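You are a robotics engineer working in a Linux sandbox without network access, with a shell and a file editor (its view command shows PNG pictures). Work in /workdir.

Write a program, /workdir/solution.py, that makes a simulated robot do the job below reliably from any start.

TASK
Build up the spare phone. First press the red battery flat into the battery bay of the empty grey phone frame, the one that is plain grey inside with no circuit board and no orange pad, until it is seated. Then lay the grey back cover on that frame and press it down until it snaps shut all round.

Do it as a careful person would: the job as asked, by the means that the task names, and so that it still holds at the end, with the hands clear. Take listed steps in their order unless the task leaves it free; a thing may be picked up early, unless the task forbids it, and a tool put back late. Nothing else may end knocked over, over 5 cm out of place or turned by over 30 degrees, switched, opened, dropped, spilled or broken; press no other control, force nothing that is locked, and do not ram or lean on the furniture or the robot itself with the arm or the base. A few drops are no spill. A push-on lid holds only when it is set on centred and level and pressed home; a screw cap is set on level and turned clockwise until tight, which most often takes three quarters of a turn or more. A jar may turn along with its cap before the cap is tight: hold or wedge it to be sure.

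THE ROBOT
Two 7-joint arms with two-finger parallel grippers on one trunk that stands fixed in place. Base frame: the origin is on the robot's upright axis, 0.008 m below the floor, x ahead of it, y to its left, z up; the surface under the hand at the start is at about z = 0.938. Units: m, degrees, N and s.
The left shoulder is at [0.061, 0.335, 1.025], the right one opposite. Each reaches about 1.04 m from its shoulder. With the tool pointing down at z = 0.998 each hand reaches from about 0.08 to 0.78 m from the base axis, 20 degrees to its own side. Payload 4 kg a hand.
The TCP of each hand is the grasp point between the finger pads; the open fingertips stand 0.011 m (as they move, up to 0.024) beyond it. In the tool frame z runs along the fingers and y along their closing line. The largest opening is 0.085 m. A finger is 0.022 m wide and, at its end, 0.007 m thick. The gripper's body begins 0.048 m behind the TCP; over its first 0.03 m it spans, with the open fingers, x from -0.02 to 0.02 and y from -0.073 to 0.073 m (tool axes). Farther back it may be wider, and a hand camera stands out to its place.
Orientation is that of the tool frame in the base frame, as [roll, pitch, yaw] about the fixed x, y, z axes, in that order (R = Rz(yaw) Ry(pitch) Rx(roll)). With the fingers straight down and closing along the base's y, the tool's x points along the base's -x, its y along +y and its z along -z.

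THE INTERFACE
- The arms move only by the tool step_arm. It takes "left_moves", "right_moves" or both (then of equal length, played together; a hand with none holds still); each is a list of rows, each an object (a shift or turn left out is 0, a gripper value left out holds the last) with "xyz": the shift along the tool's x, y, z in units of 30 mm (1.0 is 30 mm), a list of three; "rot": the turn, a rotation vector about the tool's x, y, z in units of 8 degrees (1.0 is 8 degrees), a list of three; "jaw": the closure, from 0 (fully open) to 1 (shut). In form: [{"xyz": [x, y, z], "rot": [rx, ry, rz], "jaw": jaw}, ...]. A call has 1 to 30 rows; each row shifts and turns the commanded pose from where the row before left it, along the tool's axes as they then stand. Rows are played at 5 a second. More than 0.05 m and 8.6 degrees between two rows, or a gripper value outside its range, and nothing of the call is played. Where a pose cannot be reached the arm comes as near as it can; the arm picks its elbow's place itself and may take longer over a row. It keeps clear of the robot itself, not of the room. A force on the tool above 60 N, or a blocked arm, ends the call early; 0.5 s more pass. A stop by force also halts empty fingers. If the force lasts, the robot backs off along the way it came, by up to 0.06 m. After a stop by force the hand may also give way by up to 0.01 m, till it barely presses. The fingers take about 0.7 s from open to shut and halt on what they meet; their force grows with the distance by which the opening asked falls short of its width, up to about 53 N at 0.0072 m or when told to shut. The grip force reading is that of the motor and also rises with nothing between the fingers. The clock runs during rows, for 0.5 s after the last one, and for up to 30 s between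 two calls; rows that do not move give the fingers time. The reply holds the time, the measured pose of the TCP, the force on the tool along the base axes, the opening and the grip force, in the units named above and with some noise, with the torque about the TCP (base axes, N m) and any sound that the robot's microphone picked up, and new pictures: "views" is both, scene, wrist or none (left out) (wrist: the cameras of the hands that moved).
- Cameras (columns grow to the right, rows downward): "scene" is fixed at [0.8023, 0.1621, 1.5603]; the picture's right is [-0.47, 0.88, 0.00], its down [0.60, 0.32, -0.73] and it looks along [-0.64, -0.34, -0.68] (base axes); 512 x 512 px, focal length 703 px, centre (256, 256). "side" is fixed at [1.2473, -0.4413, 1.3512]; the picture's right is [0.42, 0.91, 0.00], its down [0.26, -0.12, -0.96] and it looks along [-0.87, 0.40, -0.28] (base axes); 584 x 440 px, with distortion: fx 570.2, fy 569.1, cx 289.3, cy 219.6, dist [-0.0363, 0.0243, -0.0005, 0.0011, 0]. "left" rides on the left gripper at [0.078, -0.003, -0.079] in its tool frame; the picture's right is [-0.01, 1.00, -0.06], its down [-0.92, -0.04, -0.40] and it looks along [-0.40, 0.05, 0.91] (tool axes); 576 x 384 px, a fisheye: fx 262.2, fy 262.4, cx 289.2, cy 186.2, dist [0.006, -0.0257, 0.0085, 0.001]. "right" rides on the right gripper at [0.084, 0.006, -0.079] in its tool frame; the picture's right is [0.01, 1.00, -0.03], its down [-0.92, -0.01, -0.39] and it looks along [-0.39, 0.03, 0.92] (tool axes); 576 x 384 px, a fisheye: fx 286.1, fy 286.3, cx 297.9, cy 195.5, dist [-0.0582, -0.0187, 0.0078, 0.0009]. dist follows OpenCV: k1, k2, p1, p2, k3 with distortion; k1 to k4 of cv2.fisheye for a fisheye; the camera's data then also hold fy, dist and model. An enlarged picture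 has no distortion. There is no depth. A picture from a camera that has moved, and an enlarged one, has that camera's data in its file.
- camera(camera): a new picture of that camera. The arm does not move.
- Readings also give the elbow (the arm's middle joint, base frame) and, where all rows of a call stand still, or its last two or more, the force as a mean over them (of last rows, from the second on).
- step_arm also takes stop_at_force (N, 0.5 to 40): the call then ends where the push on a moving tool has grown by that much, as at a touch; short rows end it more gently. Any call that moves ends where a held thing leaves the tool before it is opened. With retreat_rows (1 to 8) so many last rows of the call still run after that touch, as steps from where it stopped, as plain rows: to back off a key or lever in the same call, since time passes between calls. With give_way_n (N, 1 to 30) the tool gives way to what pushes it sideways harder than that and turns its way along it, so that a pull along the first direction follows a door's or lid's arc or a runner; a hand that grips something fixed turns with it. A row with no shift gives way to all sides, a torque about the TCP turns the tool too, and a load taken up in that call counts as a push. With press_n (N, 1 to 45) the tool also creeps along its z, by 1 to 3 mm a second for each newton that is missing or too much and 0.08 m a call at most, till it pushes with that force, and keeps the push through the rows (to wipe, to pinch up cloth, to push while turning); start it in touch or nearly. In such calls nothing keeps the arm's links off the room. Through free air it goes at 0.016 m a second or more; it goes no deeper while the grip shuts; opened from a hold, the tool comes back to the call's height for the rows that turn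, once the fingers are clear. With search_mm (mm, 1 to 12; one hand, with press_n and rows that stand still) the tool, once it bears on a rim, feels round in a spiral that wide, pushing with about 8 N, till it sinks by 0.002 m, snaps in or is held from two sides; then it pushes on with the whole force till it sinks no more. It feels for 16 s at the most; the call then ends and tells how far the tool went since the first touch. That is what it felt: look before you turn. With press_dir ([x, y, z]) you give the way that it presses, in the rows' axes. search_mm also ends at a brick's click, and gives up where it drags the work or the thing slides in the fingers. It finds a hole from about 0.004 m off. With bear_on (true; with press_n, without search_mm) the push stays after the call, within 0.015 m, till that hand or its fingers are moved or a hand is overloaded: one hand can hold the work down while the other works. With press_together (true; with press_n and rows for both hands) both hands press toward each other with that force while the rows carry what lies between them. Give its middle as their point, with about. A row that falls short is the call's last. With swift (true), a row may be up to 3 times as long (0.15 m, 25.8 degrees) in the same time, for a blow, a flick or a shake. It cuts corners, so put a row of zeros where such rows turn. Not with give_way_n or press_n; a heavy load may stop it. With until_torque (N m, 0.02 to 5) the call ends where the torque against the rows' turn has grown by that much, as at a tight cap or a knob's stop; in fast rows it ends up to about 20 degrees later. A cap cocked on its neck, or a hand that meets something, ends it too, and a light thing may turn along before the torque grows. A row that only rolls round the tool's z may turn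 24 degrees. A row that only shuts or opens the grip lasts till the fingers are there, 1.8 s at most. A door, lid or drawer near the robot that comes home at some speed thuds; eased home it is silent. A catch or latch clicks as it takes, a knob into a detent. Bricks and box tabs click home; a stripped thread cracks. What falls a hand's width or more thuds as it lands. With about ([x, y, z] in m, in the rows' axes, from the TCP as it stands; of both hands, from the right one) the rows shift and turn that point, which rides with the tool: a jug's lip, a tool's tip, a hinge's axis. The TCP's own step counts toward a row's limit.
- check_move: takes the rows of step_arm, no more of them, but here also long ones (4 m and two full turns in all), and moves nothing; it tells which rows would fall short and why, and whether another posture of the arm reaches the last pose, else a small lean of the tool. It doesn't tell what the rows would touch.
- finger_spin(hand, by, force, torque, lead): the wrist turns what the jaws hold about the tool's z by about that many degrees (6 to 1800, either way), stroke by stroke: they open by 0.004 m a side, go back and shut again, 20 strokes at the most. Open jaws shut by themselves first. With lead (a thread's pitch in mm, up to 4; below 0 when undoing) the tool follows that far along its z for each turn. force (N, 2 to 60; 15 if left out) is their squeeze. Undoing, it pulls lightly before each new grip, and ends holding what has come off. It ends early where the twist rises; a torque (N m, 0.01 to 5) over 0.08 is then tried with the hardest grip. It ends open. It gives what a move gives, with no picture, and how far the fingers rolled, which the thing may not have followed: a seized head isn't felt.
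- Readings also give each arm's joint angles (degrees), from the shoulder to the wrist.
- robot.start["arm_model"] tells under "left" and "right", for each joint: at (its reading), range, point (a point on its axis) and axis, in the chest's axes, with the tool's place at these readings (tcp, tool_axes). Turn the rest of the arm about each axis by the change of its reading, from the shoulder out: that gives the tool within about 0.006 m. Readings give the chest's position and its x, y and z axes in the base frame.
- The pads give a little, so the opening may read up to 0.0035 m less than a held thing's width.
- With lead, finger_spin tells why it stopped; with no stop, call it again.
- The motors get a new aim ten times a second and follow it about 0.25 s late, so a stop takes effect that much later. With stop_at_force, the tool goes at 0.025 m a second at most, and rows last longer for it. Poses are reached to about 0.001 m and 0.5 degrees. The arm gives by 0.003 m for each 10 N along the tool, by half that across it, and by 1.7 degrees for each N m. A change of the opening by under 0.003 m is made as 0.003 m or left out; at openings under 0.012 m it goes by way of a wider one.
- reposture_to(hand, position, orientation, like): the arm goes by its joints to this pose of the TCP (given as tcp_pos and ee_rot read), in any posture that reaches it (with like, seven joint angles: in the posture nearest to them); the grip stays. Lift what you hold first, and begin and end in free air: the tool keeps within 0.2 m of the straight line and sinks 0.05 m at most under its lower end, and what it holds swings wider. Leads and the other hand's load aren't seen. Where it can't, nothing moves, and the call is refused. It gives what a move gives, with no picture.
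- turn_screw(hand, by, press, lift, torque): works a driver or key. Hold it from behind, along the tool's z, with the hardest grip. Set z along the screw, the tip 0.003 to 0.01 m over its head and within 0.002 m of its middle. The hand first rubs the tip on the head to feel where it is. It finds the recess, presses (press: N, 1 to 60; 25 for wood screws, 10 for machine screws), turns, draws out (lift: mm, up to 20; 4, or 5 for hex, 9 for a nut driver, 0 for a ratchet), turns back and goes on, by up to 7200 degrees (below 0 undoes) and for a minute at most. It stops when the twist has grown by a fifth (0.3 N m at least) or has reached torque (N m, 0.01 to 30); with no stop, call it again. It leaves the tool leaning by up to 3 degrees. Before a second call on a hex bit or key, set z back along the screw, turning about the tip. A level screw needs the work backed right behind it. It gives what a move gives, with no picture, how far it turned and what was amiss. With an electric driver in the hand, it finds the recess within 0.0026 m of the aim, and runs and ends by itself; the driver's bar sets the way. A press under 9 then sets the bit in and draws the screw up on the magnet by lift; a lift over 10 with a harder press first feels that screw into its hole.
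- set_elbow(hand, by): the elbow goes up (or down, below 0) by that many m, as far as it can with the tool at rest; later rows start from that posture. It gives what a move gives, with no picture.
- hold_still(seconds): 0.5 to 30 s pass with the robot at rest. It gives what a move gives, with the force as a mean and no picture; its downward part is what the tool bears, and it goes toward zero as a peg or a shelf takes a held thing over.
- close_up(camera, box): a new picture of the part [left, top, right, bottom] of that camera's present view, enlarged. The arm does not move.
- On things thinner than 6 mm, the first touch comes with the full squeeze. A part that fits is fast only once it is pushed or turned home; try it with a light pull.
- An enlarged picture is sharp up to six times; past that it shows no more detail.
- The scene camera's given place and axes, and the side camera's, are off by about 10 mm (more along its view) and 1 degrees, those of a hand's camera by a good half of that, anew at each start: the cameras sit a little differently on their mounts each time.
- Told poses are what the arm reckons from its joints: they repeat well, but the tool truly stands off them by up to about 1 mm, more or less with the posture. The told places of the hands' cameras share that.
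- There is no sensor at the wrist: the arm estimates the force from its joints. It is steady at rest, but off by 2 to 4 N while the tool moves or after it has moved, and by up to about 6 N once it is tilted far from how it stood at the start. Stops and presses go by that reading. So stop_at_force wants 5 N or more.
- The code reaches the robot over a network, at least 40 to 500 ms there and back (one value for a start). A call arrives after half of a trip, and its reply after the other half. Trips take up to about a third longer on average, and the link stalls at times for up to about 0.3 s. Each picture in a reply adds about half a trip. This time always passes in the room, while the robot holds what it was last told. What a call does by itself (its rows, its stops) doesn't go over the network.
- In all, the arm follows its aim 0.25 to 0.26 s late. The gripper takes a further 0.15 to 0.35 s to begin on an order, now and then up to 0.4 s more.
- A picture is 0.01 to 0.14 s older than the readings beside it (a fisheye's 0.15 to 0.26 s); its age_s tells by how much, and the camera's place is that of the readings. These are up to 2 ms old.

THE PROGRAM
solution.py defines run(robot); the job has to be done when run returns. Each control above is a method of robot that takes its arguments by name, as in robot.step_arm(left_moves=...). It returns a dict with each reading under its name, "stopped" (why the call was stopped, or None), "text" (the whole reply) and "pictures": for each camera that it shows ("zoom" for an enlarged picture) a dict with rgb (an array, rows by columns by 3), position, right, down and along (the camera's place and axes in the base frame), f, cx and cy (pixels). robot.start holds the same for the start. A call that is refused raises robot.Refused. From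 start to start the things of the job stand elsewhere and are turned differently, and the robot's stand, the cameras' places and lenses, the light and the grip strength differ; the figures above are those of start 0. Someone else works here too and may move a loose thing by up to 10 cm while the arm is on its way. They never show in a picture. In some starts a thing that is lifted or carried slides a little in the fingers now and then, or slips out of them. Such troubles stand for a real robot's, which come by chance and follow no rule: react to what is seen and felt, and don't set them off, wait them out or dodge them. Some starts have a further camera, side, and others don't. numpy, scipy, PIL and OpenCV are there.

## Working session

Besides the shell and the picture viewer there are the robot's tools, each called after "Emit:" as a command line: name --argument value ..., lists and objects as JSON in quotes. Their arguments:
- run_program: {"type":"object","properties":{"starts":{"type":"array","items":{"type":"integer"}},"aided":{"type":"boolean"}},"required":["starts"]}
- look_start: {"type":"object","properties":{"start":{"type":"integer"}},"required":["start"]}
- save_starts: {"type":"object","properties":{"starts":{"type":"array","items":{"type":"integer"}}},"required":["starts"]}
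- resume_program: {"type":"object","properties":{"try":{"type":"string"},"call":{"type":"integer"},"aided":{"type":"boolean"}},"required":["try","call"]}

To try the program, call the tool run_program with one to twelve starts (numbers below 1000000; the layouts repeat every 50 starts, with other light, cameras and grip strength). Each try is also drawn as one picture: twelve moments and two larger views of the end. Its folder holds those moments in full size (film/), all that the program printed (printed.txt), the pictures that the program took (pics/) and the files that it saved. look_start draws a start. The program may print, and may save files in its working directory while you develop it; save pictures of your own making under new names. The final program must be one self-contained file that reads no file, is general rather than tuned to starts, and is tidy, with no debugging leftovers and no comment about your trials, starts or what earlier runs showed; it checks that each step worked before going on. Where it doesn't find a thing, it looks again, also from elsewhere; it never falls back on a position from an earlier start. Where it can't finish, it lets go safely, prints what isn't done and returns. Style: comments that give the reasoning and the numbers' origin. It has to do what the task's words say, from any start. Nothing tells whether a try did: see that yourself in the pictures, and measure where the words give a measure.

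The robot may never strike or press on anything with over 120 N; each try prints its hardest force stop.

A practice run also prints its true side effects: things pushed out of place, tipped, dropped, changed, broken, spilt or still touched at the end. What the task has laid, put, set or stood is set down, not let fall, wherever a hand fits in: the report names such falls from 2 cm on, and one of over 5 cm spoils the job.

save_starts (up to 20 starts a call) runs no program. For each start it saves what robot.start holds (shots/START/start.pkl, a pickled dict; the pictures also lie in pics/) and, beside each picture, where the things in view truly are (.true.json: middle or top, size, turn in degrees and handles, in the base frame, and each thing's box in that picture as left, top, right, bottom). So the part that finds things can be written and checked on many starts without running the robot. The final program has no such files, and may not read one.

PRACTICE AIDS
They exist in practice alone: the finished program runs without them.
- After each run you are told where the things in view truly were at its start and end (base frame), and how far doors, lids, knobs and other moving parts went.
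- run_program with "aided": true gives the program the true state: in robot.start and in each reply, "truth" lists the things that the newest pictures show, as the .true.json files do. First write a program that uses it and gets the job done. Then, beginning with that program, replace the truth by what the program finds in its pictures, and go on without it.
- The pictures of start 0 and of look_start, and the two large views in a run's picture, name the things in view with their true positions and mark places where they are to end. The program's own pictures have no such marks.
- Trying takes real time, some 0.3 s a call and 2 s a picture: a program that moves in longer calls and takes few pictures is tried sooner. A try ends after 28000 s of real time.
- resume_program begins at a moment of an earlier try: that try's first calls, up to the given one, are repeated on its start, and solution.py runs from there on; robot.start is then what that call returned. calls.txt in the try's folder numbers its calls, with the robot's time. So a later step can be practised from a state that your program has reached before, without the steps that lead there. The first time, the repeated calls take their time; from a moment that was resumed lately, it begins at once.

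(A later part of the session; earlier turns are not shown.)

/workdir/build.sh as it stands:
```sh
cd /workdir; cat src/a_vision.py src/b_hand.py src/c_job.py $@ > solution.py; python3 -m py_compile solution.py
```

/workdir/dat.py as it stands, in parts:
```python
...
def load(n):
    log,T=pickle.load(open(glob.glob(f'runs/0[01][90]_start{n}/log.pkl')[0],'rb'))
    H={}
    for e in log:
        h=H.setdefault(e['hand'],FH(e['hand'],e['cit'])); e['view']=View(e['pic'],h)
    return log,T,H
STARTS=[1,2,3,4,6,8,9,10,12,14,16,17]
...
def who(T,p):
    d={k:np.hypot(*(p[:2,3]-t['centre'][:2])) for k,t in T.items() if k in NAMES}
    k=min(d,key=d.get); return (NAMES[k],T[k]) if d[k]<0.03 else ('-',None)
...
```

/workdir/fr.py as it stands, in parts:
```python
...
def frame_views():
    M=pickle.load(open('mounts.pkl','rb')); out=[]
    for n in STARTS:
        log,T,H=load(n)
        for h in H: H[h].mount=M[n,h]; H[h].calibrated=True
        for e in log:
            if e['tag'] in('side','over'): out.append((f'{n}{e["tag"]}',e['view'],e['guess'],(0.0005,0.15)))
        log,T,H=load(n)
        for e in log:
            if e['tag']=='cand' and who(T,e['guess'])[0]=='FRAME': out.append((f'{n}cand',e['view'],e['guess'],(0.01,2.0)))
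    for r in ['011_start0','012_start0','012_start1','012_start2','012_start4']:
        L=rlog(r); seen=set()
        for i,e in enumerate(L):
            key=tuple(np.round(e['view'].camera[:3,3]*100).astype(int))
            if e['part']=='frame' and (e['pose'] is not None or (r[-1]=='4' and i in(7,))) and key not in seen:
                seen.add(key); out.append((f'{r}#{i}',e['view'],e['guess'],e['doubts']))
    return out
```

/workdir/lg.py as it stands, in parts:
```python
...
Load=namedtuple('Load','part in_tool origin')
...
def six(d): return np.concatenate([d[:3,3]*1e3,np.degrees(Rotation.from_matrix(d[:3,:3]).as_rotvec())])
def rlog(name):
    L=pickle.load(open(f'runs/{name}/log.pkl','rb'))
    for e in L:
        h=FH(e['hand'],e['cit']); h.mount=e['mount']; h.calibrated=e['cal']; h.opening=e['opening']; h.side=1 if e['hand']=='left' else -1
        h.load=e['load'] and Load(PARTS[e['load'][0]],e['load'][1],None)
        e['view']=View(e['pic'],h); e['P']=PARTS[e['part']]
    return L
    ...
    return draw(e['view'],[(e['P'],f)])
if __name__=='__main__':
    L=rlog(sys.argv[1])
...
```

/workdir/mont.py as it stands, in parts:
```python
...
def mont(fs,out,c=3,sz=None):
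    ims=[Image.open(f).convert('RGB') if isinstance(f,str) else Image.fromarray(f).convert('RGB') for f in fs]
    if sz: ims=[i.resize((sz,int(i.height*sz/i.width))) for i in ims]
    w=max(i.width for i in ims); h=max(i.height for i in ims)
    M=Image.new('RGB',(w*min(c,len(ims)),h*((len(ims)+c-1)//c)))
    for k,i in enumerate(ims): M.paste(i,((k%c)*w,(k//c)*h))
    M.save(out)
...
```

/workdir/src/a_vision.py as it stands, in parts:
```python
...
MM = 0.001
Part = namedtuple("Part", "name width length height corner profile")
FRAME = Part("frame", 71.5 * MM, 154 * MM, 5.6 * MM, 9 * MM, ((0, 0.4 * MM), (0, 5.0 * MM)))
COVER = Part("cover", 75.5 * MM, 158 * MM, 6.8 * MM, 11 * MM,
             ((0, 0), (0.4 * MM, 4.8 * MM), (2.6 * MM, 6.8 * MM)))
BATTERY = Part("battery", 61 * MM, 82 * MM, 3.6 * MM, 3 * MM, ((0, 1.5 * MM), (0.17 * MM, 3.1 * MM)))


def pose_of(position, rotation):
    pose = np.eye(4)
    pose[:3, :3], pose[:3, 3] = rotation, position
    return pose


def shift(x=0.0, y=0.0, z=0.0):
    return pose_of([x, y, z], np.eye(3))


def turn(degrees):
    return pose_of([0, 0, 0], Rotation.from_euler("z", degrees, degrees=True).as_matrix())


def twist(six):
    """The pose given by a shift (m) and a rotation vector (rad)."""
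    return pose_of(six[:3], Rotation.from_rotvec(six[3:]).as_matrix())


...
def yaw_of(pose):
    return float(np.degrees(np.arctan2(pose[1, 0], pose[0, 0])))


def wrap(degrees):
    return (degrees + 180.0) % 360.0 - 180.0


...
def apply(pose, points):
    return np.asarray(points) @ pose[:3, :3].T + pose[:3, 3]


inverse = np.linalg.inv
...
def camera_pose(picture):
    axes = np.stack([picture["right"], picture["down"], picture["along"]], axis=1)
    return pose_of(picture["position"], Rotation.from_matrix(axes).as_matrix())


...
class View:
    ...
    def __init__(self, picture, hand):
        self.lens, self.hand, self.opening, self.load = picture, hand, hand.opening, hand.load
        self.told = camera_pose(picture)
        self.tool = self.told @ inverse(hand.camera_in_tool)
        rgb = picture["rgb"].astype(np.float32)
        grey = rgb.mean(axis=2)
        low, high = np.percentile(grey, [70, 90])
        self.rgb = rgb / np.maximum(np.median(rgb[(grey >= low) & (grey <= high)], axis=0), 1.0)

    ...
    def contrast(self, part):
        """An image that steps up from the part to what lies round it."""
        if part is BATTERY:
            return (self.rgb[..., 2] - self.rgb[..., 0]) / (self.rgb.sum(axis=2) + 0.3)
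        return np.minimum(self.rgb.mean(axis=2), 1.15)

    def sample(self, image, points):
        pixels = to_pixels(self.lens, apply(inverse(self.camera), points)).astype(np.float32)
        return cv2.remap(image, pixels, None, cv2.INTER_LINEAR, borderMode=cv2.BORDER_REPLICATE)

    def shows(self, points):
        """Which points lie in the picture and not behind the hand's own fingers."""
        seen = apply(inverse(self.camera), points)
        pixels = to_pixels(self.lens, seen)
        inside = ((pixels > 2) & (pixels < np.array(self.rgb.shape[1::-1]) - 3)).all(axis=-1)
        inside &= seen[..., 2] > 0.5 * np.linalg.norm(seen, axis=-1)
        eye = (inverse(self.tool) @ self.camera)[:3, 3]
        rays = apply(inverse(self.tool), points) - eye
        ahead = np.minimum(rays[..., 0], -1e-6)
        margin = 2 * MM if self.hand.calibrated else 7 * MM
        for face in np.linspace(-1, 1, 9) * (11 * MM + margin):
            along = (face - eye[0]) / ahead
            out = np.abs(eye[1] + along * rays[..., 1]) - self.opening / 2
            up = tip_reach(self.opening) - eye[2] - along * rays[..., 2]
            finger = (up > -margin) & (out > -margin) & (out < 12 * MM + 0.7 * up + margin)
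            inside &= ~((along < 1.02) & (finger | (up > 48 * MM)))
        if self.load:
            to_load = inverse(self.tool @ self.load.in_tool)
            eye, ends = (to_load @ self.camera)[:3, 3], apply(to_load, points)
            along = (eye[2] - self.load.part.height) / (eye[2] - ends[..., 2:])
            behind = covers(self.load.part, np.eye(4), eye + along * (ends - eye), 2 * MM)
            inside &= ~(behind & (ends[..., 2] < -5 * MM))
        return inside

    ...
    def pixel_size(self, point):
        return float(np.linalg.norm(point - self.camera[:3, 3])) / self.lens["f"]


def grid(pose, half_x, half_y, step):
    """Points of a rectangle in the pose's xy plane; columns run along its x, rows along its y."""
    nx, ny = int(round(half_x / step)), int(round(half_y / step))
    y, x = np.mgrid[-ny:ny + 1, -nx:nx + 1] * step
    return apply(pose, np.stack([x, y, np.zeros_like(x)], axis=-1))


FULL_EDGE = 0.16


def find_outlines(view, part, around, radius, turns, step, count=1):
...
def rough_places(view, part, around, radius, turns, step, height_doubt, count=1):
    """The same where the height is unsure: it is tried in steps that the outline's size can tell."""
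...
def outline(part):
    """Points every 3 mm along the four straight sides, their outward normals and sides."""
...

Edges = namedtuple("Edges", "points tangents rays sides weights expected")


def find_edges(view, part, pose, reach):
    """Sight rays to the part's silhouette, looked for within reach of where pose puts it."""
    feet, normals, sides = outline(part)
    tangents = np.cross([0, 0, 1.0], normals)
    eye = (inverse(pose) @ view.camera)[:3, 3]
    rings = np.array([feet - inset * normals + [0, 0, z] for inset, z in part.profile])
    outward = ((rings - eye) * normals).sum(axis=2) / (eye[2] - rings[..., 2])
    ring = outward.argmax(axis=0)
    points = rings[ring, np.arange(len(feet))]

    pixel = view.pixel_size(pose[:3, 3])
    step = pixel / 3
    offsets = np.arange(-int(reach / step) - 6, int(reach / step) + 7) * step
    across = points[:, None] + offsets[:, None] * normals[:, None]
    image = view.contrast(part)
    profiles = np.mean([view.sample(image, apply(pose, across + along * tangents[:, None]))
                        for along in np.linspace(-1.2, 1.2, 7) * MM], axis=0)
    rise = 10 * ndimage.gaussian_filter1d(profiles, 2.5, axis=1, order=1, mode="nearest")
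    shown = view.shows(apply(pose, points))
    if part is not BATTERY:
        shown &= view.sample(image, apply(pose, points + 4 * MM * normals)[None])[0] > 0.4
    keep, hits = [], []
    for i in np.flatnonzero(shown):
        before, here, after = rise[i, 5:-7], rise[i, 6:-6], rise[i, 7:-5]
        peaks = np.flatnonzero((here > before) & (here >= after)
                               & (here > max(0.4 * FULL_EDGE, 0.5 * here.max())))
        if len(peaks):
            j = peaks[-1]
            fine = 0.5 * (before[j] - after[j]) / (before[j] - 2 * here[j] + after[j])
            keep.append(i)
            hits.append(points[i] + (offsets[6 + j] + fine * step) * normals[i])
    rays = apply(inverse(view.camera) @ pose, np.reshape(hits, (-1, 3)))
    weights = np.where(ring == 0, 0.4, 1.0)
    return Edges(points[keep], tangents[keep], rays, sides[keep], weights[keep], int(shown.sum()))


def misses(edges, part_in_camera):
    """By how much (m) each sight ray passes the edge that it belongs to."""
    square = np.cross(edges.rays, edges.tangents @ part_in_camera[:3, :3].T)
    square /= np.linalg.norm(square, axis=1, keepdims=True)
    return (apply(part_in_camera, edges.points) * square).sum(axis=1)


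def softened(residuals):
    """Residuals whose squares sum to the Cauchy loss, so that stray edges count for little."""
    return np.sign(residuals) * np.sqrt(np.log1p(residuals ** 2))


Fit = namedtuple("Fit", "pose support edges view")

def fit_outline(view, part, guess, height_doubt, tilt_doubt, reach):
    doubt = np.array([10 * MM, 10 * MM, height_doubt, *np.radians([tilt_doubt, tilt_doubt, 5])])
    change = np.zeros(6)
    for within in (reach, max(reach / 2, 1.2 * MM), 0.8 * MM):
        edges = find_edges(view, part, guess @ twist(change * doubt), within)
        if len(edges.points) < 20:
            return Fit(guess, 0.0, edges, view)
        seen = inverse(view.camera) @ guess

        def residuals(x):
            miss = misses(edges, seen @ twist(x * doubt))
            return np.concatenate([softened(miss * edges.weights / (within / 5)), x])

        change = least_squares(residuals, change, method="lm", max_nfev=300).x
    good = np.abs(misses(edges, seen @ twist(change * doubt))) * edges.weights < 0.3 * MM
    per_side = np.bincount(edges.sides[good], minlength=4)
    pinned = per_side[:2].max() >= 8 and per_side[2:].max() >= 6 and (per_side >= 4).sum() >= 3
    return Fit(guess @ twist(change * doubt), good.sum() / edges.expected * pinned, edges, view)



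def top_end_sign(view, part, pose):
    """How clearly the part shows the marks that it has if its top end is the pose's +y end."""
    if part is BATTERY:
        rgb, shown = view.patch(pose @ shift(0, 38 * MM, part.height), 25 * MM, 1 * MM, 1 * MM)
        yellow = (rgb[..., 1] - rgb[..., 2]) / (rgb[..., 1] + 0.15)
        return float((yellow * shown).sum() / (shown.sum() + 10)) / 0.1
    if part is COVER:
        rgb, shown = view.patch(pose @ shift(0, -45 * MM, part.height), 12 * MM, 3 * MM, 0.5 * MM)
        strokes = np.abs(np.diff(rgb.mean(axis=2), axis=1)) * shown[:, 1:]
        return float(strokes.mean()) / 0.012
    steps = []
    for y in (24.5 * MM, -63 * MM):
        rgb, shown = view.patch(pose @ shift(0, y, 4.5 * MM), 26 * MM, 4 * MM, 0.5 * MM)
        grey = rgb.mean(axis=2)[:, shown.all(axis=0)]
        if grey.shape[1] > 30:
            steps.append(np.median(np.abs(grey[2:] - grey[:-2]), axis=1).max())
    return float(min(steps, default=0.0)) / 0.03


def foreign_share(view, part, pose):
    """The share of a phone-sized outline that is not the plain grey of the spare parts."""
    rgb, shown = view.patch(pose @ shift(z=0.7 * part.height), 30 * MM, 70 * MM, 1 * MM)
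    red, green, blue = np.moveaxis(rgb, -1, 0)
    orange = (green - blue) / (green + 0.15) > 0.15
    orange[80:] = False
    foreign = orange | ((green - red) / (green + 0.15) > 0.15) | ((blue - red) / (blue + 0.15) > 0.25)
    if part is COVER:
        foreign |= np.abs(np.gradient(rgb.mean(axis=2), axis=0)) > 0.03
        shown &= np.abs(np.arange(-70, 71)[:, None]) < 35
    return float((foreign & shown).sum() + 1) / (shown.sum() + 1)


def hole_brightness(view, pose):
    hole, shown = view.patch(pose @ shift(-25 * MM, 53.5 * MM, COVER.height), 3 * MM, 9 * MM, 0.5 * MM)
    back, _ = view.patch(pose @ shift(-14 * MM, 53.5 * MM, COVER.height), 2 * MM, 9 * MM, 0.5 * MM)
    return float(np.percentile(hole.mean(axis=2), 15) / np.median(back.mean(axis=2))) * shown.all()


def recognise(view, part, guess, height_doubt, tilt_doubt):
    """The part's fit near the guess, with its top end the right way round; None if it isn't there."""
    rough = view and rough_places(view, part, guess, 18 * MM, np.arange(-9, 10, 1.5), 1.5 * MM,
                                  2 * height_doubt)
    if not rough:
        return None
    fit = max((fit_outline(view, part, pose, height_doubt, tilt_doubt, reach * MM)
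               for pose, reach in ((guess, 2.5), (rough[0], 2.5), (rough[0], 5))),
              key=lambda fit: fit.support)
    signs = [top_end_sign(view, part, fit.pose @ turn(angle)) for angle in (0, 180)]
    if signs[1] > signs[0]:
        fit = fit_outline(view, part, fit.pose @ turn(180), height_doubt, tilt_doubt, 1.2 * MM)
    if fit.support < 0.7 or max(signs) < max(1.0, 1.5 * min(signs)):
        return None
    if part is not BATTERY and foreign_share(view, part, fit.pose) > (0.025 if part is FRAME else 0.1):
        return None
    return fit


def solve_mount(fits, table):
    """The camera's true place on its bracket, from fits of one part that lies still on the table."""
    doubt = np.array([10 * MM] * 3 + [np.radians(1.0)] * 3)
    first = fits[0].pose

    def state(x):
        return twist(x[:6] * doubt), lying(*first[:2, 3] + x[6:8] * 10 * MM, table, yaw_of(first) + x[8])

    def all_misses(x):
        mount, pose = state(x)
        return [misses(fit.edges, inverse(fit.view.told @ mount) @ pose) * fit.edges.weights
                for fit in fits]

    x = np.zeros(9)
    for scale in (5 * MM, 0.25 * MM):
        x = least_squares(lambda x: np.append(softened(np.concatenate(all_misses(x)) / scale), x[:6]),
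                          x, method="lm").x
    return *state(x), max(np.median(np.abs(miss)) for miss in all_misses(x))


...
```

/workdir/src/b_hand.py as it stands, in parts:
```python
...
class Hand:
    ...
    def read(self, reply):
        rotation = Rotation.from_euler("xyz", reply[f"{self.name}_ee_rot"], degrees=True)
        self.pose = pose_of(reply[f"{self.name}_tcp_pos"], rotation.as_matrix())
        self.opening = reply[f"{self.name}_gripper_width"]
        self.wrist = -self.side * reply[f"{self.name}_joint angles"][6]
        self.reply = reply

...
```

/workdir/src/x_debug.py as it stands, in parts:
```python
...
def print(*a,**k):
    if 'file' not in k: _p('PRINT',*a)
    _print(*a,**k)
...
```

```bash
cd /workdir; cp src/a_vision.py /tmp/a_old.py; python3 - <<'E'
p='src/a_vision.py'; s=open(p).read()
s=s.replace('''FRAME = Part("frame", 71.5 * MM, 154 * MM, 5.6 * MM, 9 * MM, ((0, 0.4 * MM), (0, 5.0 * MM)))''','''FRAME = Part("frame", 71.5 * MM, 154 * MM, 5.6 * MM, 9 * MM, ())''')
s=s.replace('''((0, 1.5 * MM), (0.17 * MM, 3.1 * MM)))
''','''((0, 1.5 * MM), (0.17 * MM, 3.1 * MM)))
RINGS = np.array([[x, y, 5.6] for x in (-34, 34) for y in np.linspace(-58, 60, 5)]) * MM
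''')
a=s.index('Edges = namedtuple'); b=s.index('def misses(')
s=s[:a]+'''Edges = namedtuple("Edges", "points tangents rays sides weights expected")


def find_edges(view, part, pose, reach):
    """Sight rays to the part's silhouette, looked for within reach of where pose puts it."""
    feet, normals, sides = outline(part)
    tangents = np.cross([0, 0, 1.0], normals)
    eye = (inverse(pose) @ view.camera)[:3, 3]
    levels = np.array([feet - inset * normals + [0, 0, z] for inset, z in part.profile])
    slants = ((levels - eye) * normals).sum(axis=2) / (eye[2] - levels[..., 2])
    points = levels[slants.argmax(axis=0), np.arange(len(feet))]

    step = view.pixel_size(pose[:3, 3]) / 3
    offsets = np.arange(-int(reach / step) - 6, int(reach / step) + 7) * step
    across = points[:, None] + offsets[:, None] * normals[:, None]
    image = view.contrast(part)
    profiles = np.mean([view.sample(image, apply(pose, across + along * tangents[:, None]))
                        for along in np.linspace(-2, 2, 11) * MM], axis=0)
    shown = view.shows(apply(pose, points))
    expected, weights = shown.copy(), np.ones(len(points))
    if part is COVER:
        profiles = 0.7 * np.log(profiles + 0.1)
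        expected &= view.sample(image, apply(pose, points + 4 * MM * normals)[None])[0] > 0.55
        weights[slants.max(axis=0) < 0.25] = 0.6 if view.holds is part else 0.15
    rise = 10 * ndimage.gaussian_filter1d(profiles, 2.5, axis=1, order=1, mode="nearest")
    keep, hits = [], []
    for i in np.flatnonzero(shown):
        before, here, after = rise[i, 5:-7], rise[i, 6:-6], rise[i, 7:-5]
        peaks = np.flatnonzero((here > before) & (here >= after)
                               & (here > max(0.4 * FULL_EDGE, 0.5 * here.max())))
        if len(peaks):
            j = peaks[-1]
            fine = 0.5 * (before[j] - after[j]) / (before[j] - 2 * here[j] + after[j])
            keep.append(i)
            hits.append(points[i] + (offsets[6 + j] + fine * step) * normals[i])
    rays = apply(inverse(view.camera) @ pose, np.reshape(hits, (-1, 3)))
    return Edges(points[keep], tangents[keep], rays, sides[keep], weights[keep], int(expected.sum()))


def find_rings(view, pose, reach):
    """Sight rays to the frame's brass rings; each counts as two edges that cross at its middle."""
    step, size, border = 0.15 * MM, 6.0, 20
    yellow = view.rgb[..., 1] - view.rgb[..., 2]
    shown = RINGS[view.shows(apply(pose, RINGS))]
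    found = []
    for ring in shown:
        around = grid(pose @ shift(*ring), *[reach + border * step] * 2, step)
        patch, inner = view.sample(yellow, around), np.s_[border:-border, border:-border]
        xx, yy, xy = (size ** 2 * ndimage.gaussian_filter(patch, size, order, mode="nearest")[inner]
                      for order in ((0, 2), (2, 0), (1, 1)))
        spot, around = (xx * yy - xy ** 2) * (xx < 0), around[inner]
        peak = np.unravel_index(spot.argmax(), spot.shape)
        if spot[peak] > 0.006 ** 2 and 0 < min(peak) and max(peak) < len(spot) - 1:
            cap = np.maximum(spot - 0.7 * spot[peak], 0) * (np.linalg.norm(around - around[peak], axis=2) < MM)
            found += [(ring, np.tensordot(cap, around) / cap.sum())] * 2
    points, hits = np.reshape(found, (-1, 2, 3)).swapaxes(0, 1)
    return Edges(points, np.tile(np.eye(3)[:2], (len(points) // 2, 1)), apply(inverse(view.camera), hits),
                 (points[:, 0] > 0).astype(int), np.ones(len(points)), 2 * len(shown))


'''+s[b:]
a=s.index('def fit_outline'); b=s.index('def top_end_sign')
s=s[:a]+'''def fit_part(view, part, guess, doubt, reach):
    doubt = np.append(np.multiply(doubt[:3], MM), np.radians(doubt[3:]))
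    seen, change = inverse(view.camera) @ guess, np.zeros(6)
    for within in (reach, max(reach / 2, 1.2 * MM), 0.8 * MM):
        pose = guess @ twist(change * doubt)
        edges = find_rings(view, pose, within + MM) if part is FRAME else find_edges(view, part, pose, within)
        if len(edges.points) < 8:
            return Fit(guess, 0.0, edges, view)
        worth = np.sqrt(30 / len(edges.points))

        def residuals(x):
            miss = misses(edges, seen @ twist(x * doubt))
            return np.append(worth * softened(miss * edges.weights / (within / 5)), x)

        change = least_squares(residuals, change, method="lm", max_nfev=300).x
    good = np.abs(misses(edges, seen @ twist(change * doubt))) * edges.weights < 0.3 * MM
    per_side = np.bincount(edges.sides[good], minlength=4)
    if part is FRAME:
        pinned = good.sum() >= 9
    else:
        pinned = per_side[:2].max() >= 8 and per_side[2:].max() >= 6 and (per_side >= 4).sum() >= 3
    return Fit(guess @ twist(change * doubt), pinned * good.sum() / max(edges.expected, 1), edges, view)


'''+s[b:]
s=s.replace('''        rgb, shown = view.patch(pose @ shift(0, -45 * MM, part.height), 12 * MM, 3 * MM, 0.5 * MM)
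        strokes = np.abs(np.diff(rgb.mean(axis=2), axis=1)) * shown[:, 1:]
        return float(strokes.mean()) / 0.012
''','''        rgb, shown = view.patch(pose @ shift(0, -45.5 * MM, part.height), 12 * MM, 9 * MM, 0.5 * MM)
        strokes = (np.abs(np.diff(rgb.mean(axis=2), 2, axis=1)) * shown[:, 1:-1]).mean(axis=1)
        return float(strokes[14:23].mean() - max(strokes[:9].mean(), strokes[-9:].mean())) / 0.008
''')
a=s.index('def recognise'); b=s.index('def solve_mount')
s=s[:a]+'''def recognise(view, part, guess, doubt):
    """The part's fit near the guess, with its top end the right way round; None if it isn't there."""
    if view is None:
        return None
    fit = fit_part(view, part, guess, doubt, 2.5 * MM)
    if fit.support < 0.9:
        for rough in rough_places(view, part, guess, 18 * MM, np.arange(-9, 10, 1.5), 1.5 * MM,
                                  2 * doubt[2] * MM):
            fit = max([fit] + [fit_part(view, part, rough, doubt, reach * MM) for reach in (2.5, 5)],
                      key=lambda fit: fit.support)
    if fit.support < 0.55:
        return None
    signs = [top_end_sign(view, part, fit.pose @ turn(angle)) for angle in (0, 180)]
    if signs[1] > max(signs[0], 1.0):
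        fit = fit_part(view, part, fit.pose @ turn(180), doubt, 2.5 * MM)
    if max(signs) < max(1.0, 1.5 * min(signs)) and not view.holds:
        return None
    if part is not BATTERY and foreign_share(view, fit.pose) > (0.025 if part is FRAME else 0.2):
        return None
    return fit


'''+s[b:]
s=s.replace('''    if part is COVER:
        foreign |= np.abs(np.gradient(rgb.mean(axis=2), axis=0)) > 0.03
        shown &= np.abs(np.arange(-70, 71)[:, None]) < 35
''','').replace('def foreign_share(view, part, pose):','def foreign_share(view, pose):').replace('view.patch(pose @ shift(z=0.7 * part.height), 30 * MM, 70 * MM, 1 * MM)','view.patch(pose @ shift(z=4 * MM), 30 * MM, 70 * MM, 1 * MM)')
s=s.replace('''        self.told = camera_pose(picture)
''','''        self.holds = hand.load and hand.load.part
        self.told = camera_pose(picture)
''')
open(p,'w').write(s)
E
cat > t15.py <<'E'
exec(open('lg.py').read().split("if __name__")[0])
def logo_y(view,pose):
    rgb,shown=view.patch(pose@shift(0,-45.5*MM,6.8*MM),12*MM,8*MM,0.25*MM)
    st=np.abs(ndimage.gaussian_filter1d(rgb.mean(2),1.2,axis=1,order=2)).mean(1); w=np.maximum(st-(st.max()+st.min())/2,0)
    return -45.5+(w*np.arange(-32,33)*0.25).sum()/w.sum()
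for r in ['012_start0','012_start1','012_start2']:
    L=rlog(r); seen=set(); k=0
    for i,e in enumerate(L):
        if e['part']!='cover' or e['doubts']!=(0.002,4.0): continue
        k+=1
        if k>14 and k%4: continue
        v=e['view']; it=inverse(v.tool)@e['guess']
        R=it[:3,:3]; sg=np.sign(R[0,1]); nominal=pose_of([0,0,0.0159],np.array([[0,sg,0],[sg,0,0],[0,0,-1.]]))
        v.holds=COVER; v.load=Load(COVER,nominal,None)
        f=recognise(v,COVER,v.tool@nominal,(1,3,1,2,0.3,1))
        if f is None: print(r,i,None); continue
        print(r,i,'%.2f'%f.support,np.bincount(f.edges.sides,minlength=4),six(inverse(v.tool@nominal)@f.pose),'logo %.2f'%logo_y(v,f.pose),'%.1f'%top_end_sign(v,COVER,f.pose),'%.3f'%foreign_share(v,f.pose))
E
python3 t15.py
```

```text
012_start0 19 1.23 [33 33  0 18] [-0.2  -1.16  0.15 -0.07  0.01 -0.43] logo -45.15 33.2 0.000
012_start0 21 1.60 [33 33  0 18] [-0.17 -1.24  0.08 -0.18  0.01 -0.46] logo -45.06 25.8 0.000
012_start0 22 1.72 [32 32  0 18] [-0.11 -1.24  0.14 -1.51  0.01 -0.45] logo -45.10 27.4 0.000
012_start0 24 1.78 [32 32  0 18] [-0.12 -1.26  0.15 -1.42  0.01 -0.41] logo -45.15 27.1 0.000
012_start0 25 1.60 [31 31  0 18] [-0.09 -1.22  0.23 -2.82  0.01 -0.39] logo -45.26 27.3 0.000
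012_start0 26 1.01 [34 34  0 14] [-0.07  6.03 -0.16 -4.21 -0.   -0.33] logo -52.51 -28.9 0.000
012_start0 27 1.03 [33 33  0 15] [-0.08  5.59 -0.1  -5.93 -0.03 -0.26] logo -52.24 -29.2 0.000
012_start0 28 0.97 [32 31  0 13] [-0.12  5.03 -0.03 -7.66 -0.14 -0.18] logo -51.79 -28.7 0.000
012_start0 29 None
012_start0 31 0.75 [11 31  0 16] [-0.76  4.37  2.1  -5.41 -0.06  0.96] logo -52.25 -32.0 0.000
012_start0 36 1.22 [33 33  0 18] [-0.18 -1.24  0.04 -0.29  0.01  0.16] logo -45.57 34.4 0.000
012_start0 38 1.67 [34 33  0 18] [-0.15 -1.68  0.04 -0.38  0.01  0.14] logo -45.10 26.0 0.000
012_start0 39 1.04 [34 34  0 18] [   0.25    0.85    0.1     0.01   -1.76 -179.85] logo -45.99 10.2 0.000
012_start0 44 1.27 [34 35  0 16] [-0.24 -0.75  0.11  1.08  0.01  0.15] logo -45.97 16.2 0.000
012_start0 46 1.30 [34 35  0 18] [-0.21 -0.74  0.1   1.01  0.02  0.15] logo -46.02 17.1 0.000
012_start0 55 1.57 [33 33  0 18] [-0.21 -1.3  -0.25  0.06  0.01 -0.11] logo -44.97 25.1 0.000
012_start0 60 1.01 [33 34  0 15] [-0.3   6.   -0.39 -4.39 -0.09  0.02] logo -52.38 -29.0 0.000
012_start0 65 0.78 [11 30  0 16] [-0.95  4.09  1.61 -6.78 -0.08  0.96] logo -51.01 -25.5 0.000
012_start0 75 1.51 [31 32  0 18] [-0.21 -1.51  0.51 -1.92  0.02  0.34] logo -45.09 26.7 0.000
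012_start0 79 0.90 [30 31  0 16] [-0.56  4.68  0.22 -8.3  -0.14  0.53] logo -51.34 -26.5 0.000
012_start0 89 1.57 [34 33  0 18] [-0.17 -0.73  0.2  -0.06  0.01 -0.18] logo -45.03 25.7 0.000
012_start0 94 1.01 [33 33  0 12] [-0.22  5.48  0.04 -4.92  0.   -0.04] logo -51.48 -25.2 0.000
012_start0 102 1.21 [33 33  0 18] [-0.2  -1.08  0.19 -0.01  0.02  0.23] logo -45.22 32.7 0.000
012_start0 108 1.59 [31 32  0 18] [-0.27 -1.15  0.36 -3.36  0.01  0.22] logo -45.15 26.9 0.000
012_start0 112 0.96 [29 30  0 17] [-0.56  4.48  0.07 -8.87 -0.15  0.43] logo -50.89 -23.4 0.000
012_start0 122 1.98 [32 32  0 18] [-0.21 -1.11  0.45 -1.99  0.02 -0.01] logo -45.11 26.9 0.000
012_start0 127 0.96 [32 32  0 16] [-0.39  5.33  0.26 -6.51 -0.11  0.18] logo -51.69 -28.1 0.000
012_start0 136 1.24 [34 33  0 18] [-0.2  -0.86  0.02 -0.06  0.02 -0.43] logo -45.26 33.0 0.000
012_start0 142 1.61 [33 31  0 18] [-0.1  -1.02  0.08 -2.54  0.01 -0.41] logo -45.23 27.0 0.000
012_start0 146 1.00 [32 32  0 14] [-0.12  5.1  -0.15 -7.21 -0.13 -0.18] logo -51.63 -29.5 0.000
012_start1 20 1.22 [27 27 18  0] [-0.01 -0.14  1.03 -0.13 -0.01 -0.29] logo -45.40 23.8 0.000
012_start1 22 1.31 [27 27 18  0] [ 0.03 -0.12  1.06 -0.19 -0.01 -0.27] logo -45.49 23.4 0.000
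012_start1 23 1.29 [27 27 18  0] [-0.   -0.14  1.05 -0.02 -0.01 -0.29] logo -45.37 24.0 0.000
012_start1 25 1.33 [27 27 18  0] [ 0.03 -0.12  1.07 -0.09 -0.01 -0.26] logo -45.48 23.3 0.000
012_start2 36 1.08 [30 30 18  0] [ 0.31  0.5  -0.24 -0.47  0.   -0.18] logo -45.62 23.3 0.000
012_start2 38 1.37 [30 30 18  0] [ 0.32  0.52 -0.26 -0.45  0.   -0.2 ] logo -45.62 19.8 0.000
```

```bash
cd /workdir; python3 - <<'E'
p='src/a_vision.py'; s=open(p).read()
s=s.replace("(finger | (up > 48 * MM))","(finger | (up > 62 * MM))")
s=s.replace('''    rays = apply(inverse(view.camera) @ pose, np.reshape(hits, (-1, 3)))
''','''    rays = apply(inverse(view.camera) @ pose, np.reshape(hits, (-1, 3)))
    expected[keep] = True
''')
s=s.replace("and not view.holds:","and not (part is FRAME and view.holds):")
open(p,'w').write(s)
E
cat > t16.py <<'E'
exec(open('t15.py').read().split("for r in")[0])
M=pickle.load(open('mounts.pkl','rb'))
out=[]
for n in STARTS:
    log,T,H=load(n)
    for h in H: H[h].mount=M[n,h]; H[h].calibrated=True
    row=[]
    for e in log:
        if e['tag']=='cal' and e['hand']=='right':
            f=recognise(e['view'],COVER,e['guess'],(10,10,2,1,1,5))
            row+= [logo_y(e['view'],f.pose) if f else np.nan]
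    out.append(row)
print(np.array(out).T, np.nanmedian(out,axis=0))
ims=[]
for r,I in [('012_start0',(19,21,36,38,44,55)),('012_start1',(20,22)),('012_start2',(36,38))]:
    L=rlog(r)
    for i in I:
        e=L[i]
        v=e['view']; it=inverse(v.tool)@e['guess']
        R=it[:3,:3]; sg=np.sign(R[0,1]); nominal=pose_of([0,0,0.0159],np.array([[0,sg,0],[sg,0,0],[0,0,-1.]]))
        v.holds=COVER; v.load=Load(COVER,nominal,None)
        f=recognise(v,COVER,v.tool@nominal,(1,3,1,2,0.3,1))
        mm=misses(f.edges,inverse(v.camera)@f.pose)*1e3
        print(r,i,'%.2f'%f.support,np.bincount(f.edges.sides,minlength=4),six(inverse(v.tool@nominal)@f.pose),'logo %.2f'%logo_y(v,f.pose),np.array([np.median(mm[f.edges.sides==k]) for k in range(4)]),(inverse(f.pose)@v.camera)[:3,3]*1e3)
        im=np.clip(v.sample(v.rgb,grid(f.pose@shift(-20*MM,sg*79*MM,0),20*MM,5*MM,0.0625*MM))*330,0,255).astype(np.uint8); im[80,::8]=(255,0,0)
        ims.append(im[::int(-sg)])
mont(ims,'/tmp/m.png',2)
E
python3 t16.py 2>&1 | grep -v Warn
```

```text
[[-45.34 -45.3  -45.38 -45.37 -45.32 -45.41 -45.43 -45.29 -45.42 -45.31 -45.37 -45.27]
 [-45.47 -45.49 -45.46 -45.46 -45.86 -45.17 -45.86 -45.34 -45.68 -45.58 -45.66 -45.75]
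 [-45.51 -45.46 -45.43 -45.48 -45.62 -45.43 -45.6  -45.49 -45.48 -45.44 -45.42 -45.4 ]
 [-45.37 -45.48 -45.25 -45.39 -45.2  -45.46 -45.39 -45.13 -45.35 -45.02 -45.51 -45.24]] [-45.35 -45.54 -45.47 -45.36]
012_start0 19 0.99 [35 34 18 18] [-0.2  -1.01  0.07  0.09  0.04 -0.44] logo -45.60 [-0.03 -0.04  0.05  0.16] [ 6.96 89.83 92.44]
012_start0 21 0.97 [34 34 18 18] [-0.13 -1.13  0.   -0.03  0.21 -0.46] logo -45.46 [-0.06 -0.02  0.05  0.11] [ 6.58 89.75 92.72]
012_start0 36 0.98 [34 34 18 18] [-0.18 -1.17  0.01 -0.21 -0.01  0.15] logo -45.79 [-0.02 -0.01  0.02  0.05] [ 7.96 89.42 92.96]
012_start0 38 0.97 [34 34 17 18] [-0.15 -1.56 -0.07 -0.17  0.04  0.14] logo -45.64 [-0.05 -0.03  0.05  0.14] [ 7.82 89.88 92.98]
012_start0 44 0.79 [34 34 16 16] [-0.34 -0.9   0.49  0.52  0.02  0.01] logo -44.55 [ 0.3   0.04 -0.08 -0.04] [ 7.83 90.34 91.33]
012_start0 55 0.95 [34 34 18 18] [-0.17 -1.17 -0.36  0.24  0.26 -0.1 ] logo -45.50 [-0.06 -0.02  0.1   0.1 ] [ 7.09 90.18 92.67]
012_start1 20 0.94 [35 35 18 18] [-0.   -0.14  1.02 -0.12  0.02 -0.31] logo -45.39 [-0.01 -0.01  0.01  0.  ] [ -4.68 -75.08  97.07]
012_start1 22 0.88 [35 35 18 17] [ 0.05 -0.1   1.06 -0.18  0.03 -0.28] logo -45.50 [-0.01 -0.01 -0.01 -0.02] [ -4.78 -75.22  96.96]
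012_start2 36 1.00 [35 35 18 18] [ 0.32  0.54 -0.19 -0.4   0.07 -0.18] logo -45.64 [ 0.01  0.03 -0.03 -0.04] [-12.13 -80.76  94.38]
012_start2 38 0.98 [35 34 18 18] [ 0.34  0.51 -0.25 -0.51  0.19 -0.2 ] logo -45.63 [-0.01 -0.02  0.02  0.06] [-12.32 -80.91  94.26]
```

View /tmp/m.png

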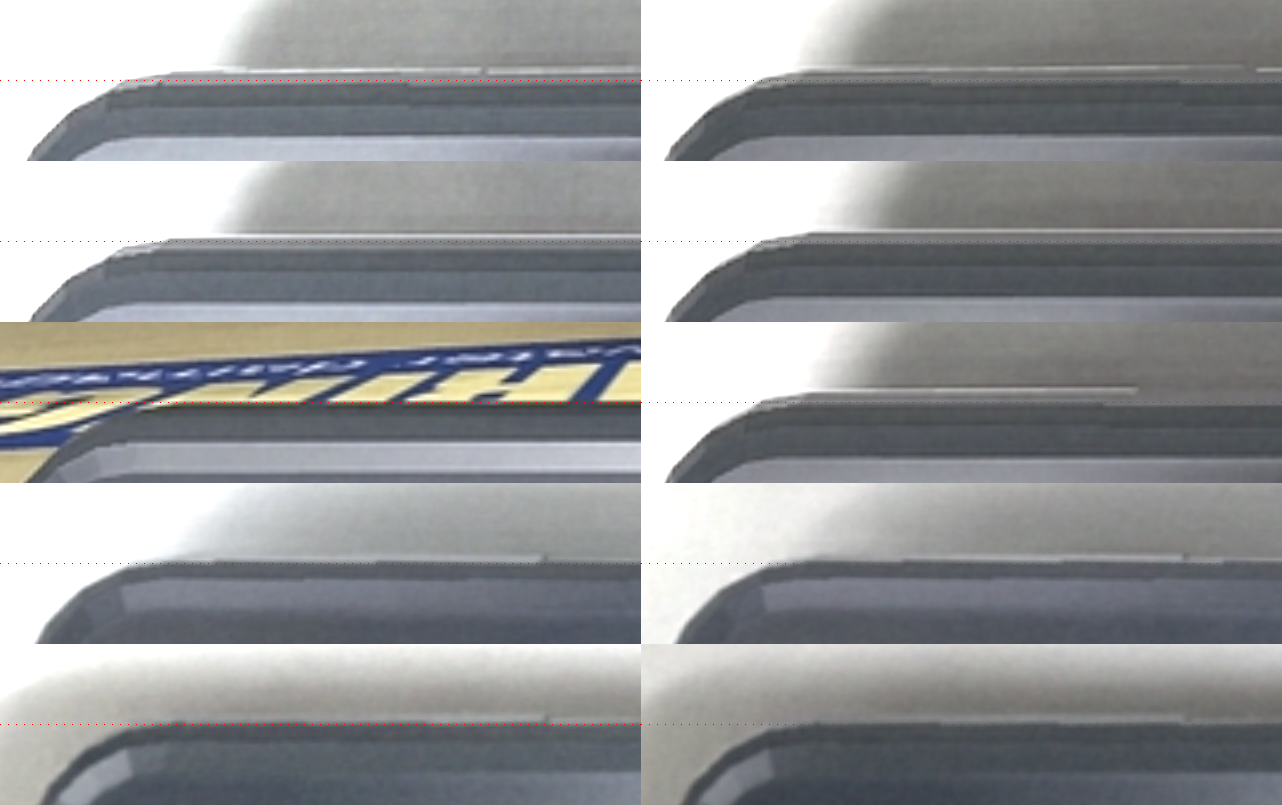

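```bash
cd /workdir; python3 - <<'E'
p='src/a_vision.py'; s=open(p).read()
s=s.replace('''    points = levels[slants.argmax(axis=0), np.arange(len(feet))]
''','''    slants[0, slants[0] > -0.2] = -1
    points = levels[slants.argmax(axis=0), np.arange(len(feet))]
''')
a=s.index("    shown = view.shows(apply(pose, points))\n    expected"); b=s.index("        if len(peaks):")
s=s[:a]+'''    rise = strength = 10 * ndimage.gaussian_filter1d(profiles, 2.5, axis=1, order=1, mode="nearest")
    shown = view.shows(apply(pose, points))
    expected, weights = shown.copy(), np.ones(len(points))
    if part is COVER:
        strength = rise * 0.7 / (profiles + 0.1)
        expected &= view.sample(image, apply(pose, points + 4 * MM * normals)[None])[0] > 0.55
        weights[slants.max(axis=0) < 0.25] = NEARW if view.holds is part else 0.15
    keep, hits = [], []
    for i in np.flatnonzero(shown):
        before, here, after, clear = rise[i, 5:-7], rise[i, 6:-6], rise[i, 7:-5], strength[i, 6:-6]
        peaks = np.flatnonzero((here > before) & (here >= after)
                               & (clear > max(0.4 * FULL_EDGE, 0.5 * clear.max())))
'''+s[b:]
s=s.replace("FULL_EDGE = 0.16\n","FULL_EDGE = 0.16\nNEARW = 0.5\n")
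open(p,'w').write(s)
E
cat > t17.py <<'E'
exec(open('t15.py').read().split("for r in")[0])
def outward(f):
    e=f.edges; T=inverse(f.pose)@f.view.camera; eye=T[:3,3]; d=apply(T,e.rays)-eye
    hit=eye+d*((e.points[:,2]-eye[2])/d[:,2])[:,None]; n=np.cross(e.tangents,[0,0,1.])
    return ((hit-e.points)*n).sum(1)*1e3, ((e.points-eye)*n).sum(1)/(eye[2]-e.points[:,2])
M=pickle.load(open('mounts.pkl','rb'))
O=[];LG=[]
for n in STARTS:
    log,T,H=load(n)
    for h in H: H[h].mount=M[n,h]; H[h].calibrated=True
    for e in log:
        if e['tag']=='cal' and e['hand']=='right':
            f=recognise(e['view'],COVER,e['guess'],(10,10,1,.3,.3,5))
            if f: O.append(np.array(outward(f)).T); LG.append(logo_y(f.view,f.pose))
O=np.concatenate(O); print(np.median(np.reshape(LG,(-1,4)),axis=0))
B=[-1,-.4,-.3,-.2,-.1,0,.1,.2,.3,.5,.8,1.2,1.6,3]
for lo,hi in zip(B,B[1:]):
    k=(O[:,1]>lo)&(O[:,1]<=hi)
    if k.sum(): print(lo,hi,k.sum(),np.percentile(O[k,0],[10,30,50,70,90]))
for r,I in [('012_start0',(19,21,36,38,55,89,102,136)),('012_start1',(20,22)),('012_start2',(36,38))]:
    L=rlog(r)
    for i in I:
      for NEARW in (0.02,0.5):
        e=L[i]
        v=e['view']; it=inverse(v.tool)@e['guess']
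        R=it[:3,:3]; sg=np.sign(R[0,1]); nominal=pose_of([0,0,0.0159],np.array([[0,sg,0],[sg,0,0],[0,0,-1.]]))
        v.holds=COVER; v.load=Load(COVER,nominal,None)
        f=recognise(v,COVER,v.tool@nominal,(1,3,1,2,0.3,1))
        mm=outward(f)[0]
        print(r[-1],i,'%.2f'%f.support,six(inverse(v.tool@nominal)@f.pose),'logo %.2f'%logo_y(v,f.pose),np.array([np.median(mm[f.edges.sides==k]) for k in range(4)]))
E
python3 t17.py 2>&1 | grep -v Warn
```

```text
  return _methods._mean(a, axis=axis, dtype=dtype,
  ret = ret.dtype.type(ret / rcount)
[-45.35 -45.39 -45.36 -45.16]
-0.2 -0.1 90 [0.23 0.36 0.41 0.46 0.49]
-0.1 0 580 [-0.09 -0.    0.09  0.2   0.27]
0 0.1 842 [-0.17 -0.1  -0.04  0.01  0.07]
0.1 0.2 574 [-0.2  -0.14 -0.06  0.04  0.24]
0.2 0.3 549 [-0.09 -0.02  0.    0.04  0.23]
0.3 0.5 2061 [-0.02 -0.01 -0.    0.01  0.02]
0.5 0.8 891 [-0.03 -0.01  0.    0.01  0.04]
0.8 1.2 360 [-0.03 -0.    0.01  0.02  0.04]
0 19 1.00 [-0.19 -0.05  0.26 -0.1  -0.01 -0.42] logo -46.03 [-0.    0.   -0.03  0.02]
0 19 1.00 [-0.19 -0.05  0.27 -0.1  -0.01 -0.42] logo -46.03 [-0.    0.   -0.03 -0.02]
0 21 1.00 [-0.13 -0.23  0.18 -0.21  0.18 -0.44] logo -45.87 [ 0.01  0.    0.01 -0.02]
0 21 1.00 [-0.13 -0.22  0.18 -0.21  0.19 -0.44] logo -45.87 [ 0.01  0.    0.01 -0.03]
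0 36 1.00 [-0.19 -0.56  0.15 -0.32 -0.05  0.17] logo -46.03 [0.   0.   0.02 0.26]
0 36 1.00 [-0.19 -0.33  0.18 -0.38 -0.07  0.17] logo -46.15 [-0.01  0.    0.05  0.01]
0 38 1.00 [-0.16 -0.41  0.15 -0.41 -0.02  0.16] logo -46.13 [ 0.01  0.01 -0.   -0.28]
0 38 1.00 [-0.16 -0.51  0.14 -0.38 -0.01  0.16] logo -46.08 [ 0.02  0.01 -0.01 -0.07]
0 55 0.98 [-0.18 -0.02 -0.13  0.03  0.18 -0.09] logo -46.05 [ 0.01  0.01 -0.02 -0.23]
0 55 0.99 [-0.17 -0.18 -0.15  0.06  0.21 -0.09] logo -45.96 [ 0.03  0.02 -0.06 -0.06]
0 89 1.00 [-0.17  0.54  0.32 -0.09  0.04 -0.16] logo -46.10 [ 0.01  0.01 -0.02 -0.31]
0 89 1.00 [-0.17  0.38  0.3  -0.04  0.05 -0.16] logo -46.00 [ 0.03  0.02 -0.05 -0.11]
0 102 1.00 [-0.2  -0.06  0.31 -0.04 -0.01  0.24] logo -46.02 [0.01 0.   0.01 0.17]
0 102 1.00 [-0.2   0.01  0.32 -0.05 -0.01  0.24] logo -46.05 [0.   0.   0.02 0.08]
0 136 1.00 [-0.2   0.1   0.14 -0.08 -0.02 -0.42] logo -45.99 [0.01 0.   0.01 0.24]
0 136 1.00 [-0.2   0.23  0.16 -0.11 -0.02 -0.42] logo -46.06 [-0.    0.01  0.04  0.1 ]
1 20 0.94 [ 0.   -0.56  1.22 -0.07  0.02 -0.29] logo -45.02 [ 0.01  0.02 -0.22 -0.02]
1 20 0.94 [ 0.01 -0.37  1.21 -0.14  0.01 -0.29] logo -45.23 [ 0.01  0.04 -0.03 -0.04]
1 22 0.83 [ 0.17  0.86  0.97 -0.54 -0.01 -0.43] logo -46.55 [ 0.01  0.03   nan -0.01]
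1 22 0.88 [ 0.06 -0.32  1.23 -0.2   0.03 -0.27] logo -45.32 [-0.    0.03 -0.    0.01]
2 36 0.98 [ 0.29  0.62 -0.03 -0.4   0.05 -0.17] logo -45.78 [-0.    0.    0.61  0.  ]
2 36 1.00 [ 0.29  0.09  0.05 -0.26  0.11 -0.16] logo -45.23 [-0.03 -0.05  0.08  0.08]
2 38 0.92 [ 0.3  -0.24 -0.04 -0.4   0.06 -0.18] logo -44.92 [ 0.    0.02 -0.28  0.  ]
2 38 0.93 [ 0.3  -0.02 -0.06 -0.45  0.09 -0.18] logo -45.16 [ 0.    0.01 -0.04 -0.05]
```

```bash
cd /workdir; sed -i 's/NEARW if view.holds/0.5 if view.holds/; /^NEARW/d; s/((0, 0), (0.4 \* MM, 4.8 \* MM)/((0.4 * MM, 0), (0.4 * MM, 4.8 * MM)/' src/a_vision.py
cat > t18.py <<'E'
exec(open('lg.py').read().split("if __name__")[0])
from multiprocessing import Pool
def one(n):
    log,T,H=load(n); out=[]
    for e in log:
        if e['tag']=='cand':
            w,t=who(T,e['guess'])
            for part in (FRAME,COVER):
                f=recognise(e['view'],part,e['guess'],(10,10,10,2,2,5))
                if f or w==part.name.upper():
                    out.append('%d %s %-6s as %s '%(n,e['hand'][0],w,part.name)+('None' if not f else '%.2f yawerr %.1f sign %.1f/%.1f foreign %.3f hole %.2f'%(f.support,wrap(yaw_of(f.pose)-t['yaw']) if t else 0,top_end_sign(f.view,part,f.pose),top_end_sign(f.view,part,f.pose@turn(180)),foreign_share(f.view,f.pose),hole_brightness(f.view,f.pose))))
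    return out
if __name__=='__main__':
    L=sum(Pool(4).map(one,STARTS),[])
    for l in sorted(L,key=lambda l:(l.split()[4],l.split()[2])): print(l)
E
nproc; time python3 t18.py 2>&1 | cut -c1-100
```

```text
2
1 l -      as cover 1.00 yawerr 0.0 sign 13.7/-0.0 foreign 0.000 hole 1.39
9 r -      as cover 0.96 yawerr 0.0 sign 1.3/-0.6 foreign 0.049 hole 0.99
1 r COVER  as cover 0.97 yawerr -0.2 sign 17.6/-0.0 foreign 0.000 hole 1.74
2 r COVER  as cover 0.97 yawerr 0.1 sign 14.1/-0.1 foreign 0.000 hole 1.17
3 l COVER  as cover 1.00 yawerr -0.1 sign 23.8/-0.0 foreign 0.000 hole 1.50
3 r COVER  as cover 1.00 yawerr -0.1 sign 24.9/-0.0 foreign 0.000 hole 1.77
4 r COVER  as cover 1.00 yawerr 0.3 sign 13.6/0.1 foreign 0.000 hole 1.52
6 r COVER  as cover 0.99 yawerr 0.8 sign 14.0/0.0 foreign 0.000 hole 1.51
8 r COVER  as cover 1.00 yawerr 0.2 sign 12.7/-0.0 foreign 0.000 hole 1.61
9 l COVER  as cover 1.00 yawerr -0.4 sign 8.2/-0.1 foreign 0.000 hole 1.40
9 r COVER  as cover 0.97 yawerr -0.5 sign 17.2/-0.0 foreign 0.000 hole 1.66
10 r COVER  as cover 0.94 yawerr 1.0 sign 10.8/-0.0 foreign 0.000 hole 1.37
12 r COVER  as cover 1.00 yawerr 0.1 sign 14.9/-0.1 foreign 0.000 hole 1.61
14 r COVER  as cover 1.00 yawerr 0.7 sign 22.8/-0.0 foreign 0.000 hole 1.89
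16 r COVER  as cover 0.97 yawerr -0.6 sign 12.8/-0.0 foreign 0.000 hole 1.47
17 l COVER  as cover 1.00 yawerr 0.9 sign 20.1/0.0 foreign 0.000 hole 1.58
17 r COVER  as cover 1.00 yawerr 0.1 sign 23.8/-0.1 foreign 0.000 hole 2.10
3 r cust   as cover 1.00 yawerr 0.5 sign 9.2/0.0 foreign 0.003 hole 0.00
9 r cust   as cover 0.95 yawerr 0.0 sign 5.2/0.0 foreign 0.000 hole 0.00
12 r cust   as cover 0.99 yawerr -0.6 sign 3.6/0.0 foreign 0.000 hole 0.00
16 r cust   as cover 0.98 yawerr -0.7 sign 2.5/0.0 foreign 0.000 hole 0.00
17 r cust   as cover 1.00 yawerr 0.1 sign 12.0/0.0 foreign 0.002 hole 0.00
14 l repair as cover 1.00 yawerr -179.4 sign 1.9/1.1 foreign 0.177 hole 0.47
3 l -      as frame 1.00 yawerr 0.0 sign 4.6/0.2 foreign 0.000 hole 1.04
6 l -      as frame 1.00 yawerr 0.0 sign 5.5/0.2 foreign 0.000 hole 0.85
6 r -      as frame 1.00 yawerr 0.0 sign 5.3/0.2 foreign 0.000 hole 0.86
8 l -      as frame 1.00 yawerr 0.0 sign 8.5/0.3 foreign 0.000 hole 0.84
8 r -      as frame 1.00 yawerr 0.0 sign 4.3/0.3 foreign 0.000 hole 1.00
1 l FRAME  as frame 1.00 yawerr 0.2 sign 6.1/0.3 foreign 0.000 hole 0.79
1 r FRAME  as frame 1.00 yawerr 0.2 sign 5.2/0.2 foreign 0.000 hole 0.97
2 l FRAME  as frame 1.00 yawerr 0.4 sign 3.0/0.2 foreign 0.000 hole 0.38
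2 r FRAME  as frame 1.00 yawerr 0.3 sign 4.9/0.1 foreign 0.000 hole 0.93
4 l FRAME  as frame 1.00 yawerr -0.4 sign 5.1/0.3 foreign 0.000 hole 0.86
4 r FRAME  as frame 1.00 yawerr 0.6 sign 9.1/0.4 foreign 0.000 hole 0.85
9 l FRAME  as frame 1.00 yawerr 0.2 sign 3.1/0.4 foreign 0.000 hole 0.91
9 r FRAME  as frame 1.00 yawerr 0.1 sign 9.6/0.2 foreign 0.000 hole 0.98
10 l FRAME  as frame 1.00 yawerr 0.3 sign 6.2/0.2 foreign 0.000 hole 0.92
10 r FRAME  as frame 1.00 yawerr 0.7 sign 4.4/0.2 foreign 0.000 hole 0.71
12 l FRAME  as frame 1.00 yawerr 0.6 sign 4.5/0.2 foreign 0.000 hole 1.05
14 l FRAME  as frame 1.00 yawerr 0.1 sign 11.4/0.2 foreign 0.000 hole 0.94
14 r FRAME  as frame 0.95 yawerr 0.0 sign 8.1/0.2 foreign 0.000 hole 0.79
16 l FRAME  as frame 1.00 yawerr 0.3 sign 4.6/0.2 foreign 0.000 hole 0.82
16 r FRAME  as frame 1.00 yawerr -0.5 sign 6.6/0.1 foreign 0.000 hole 0.73
17 r FRAME  as frame 1.00 yawerr -0.4 sign 10.5/0.1 foreign 0.000 hole 0.72
real	0m19.678s
user	0m38.057s
sys	0m0.467s
```

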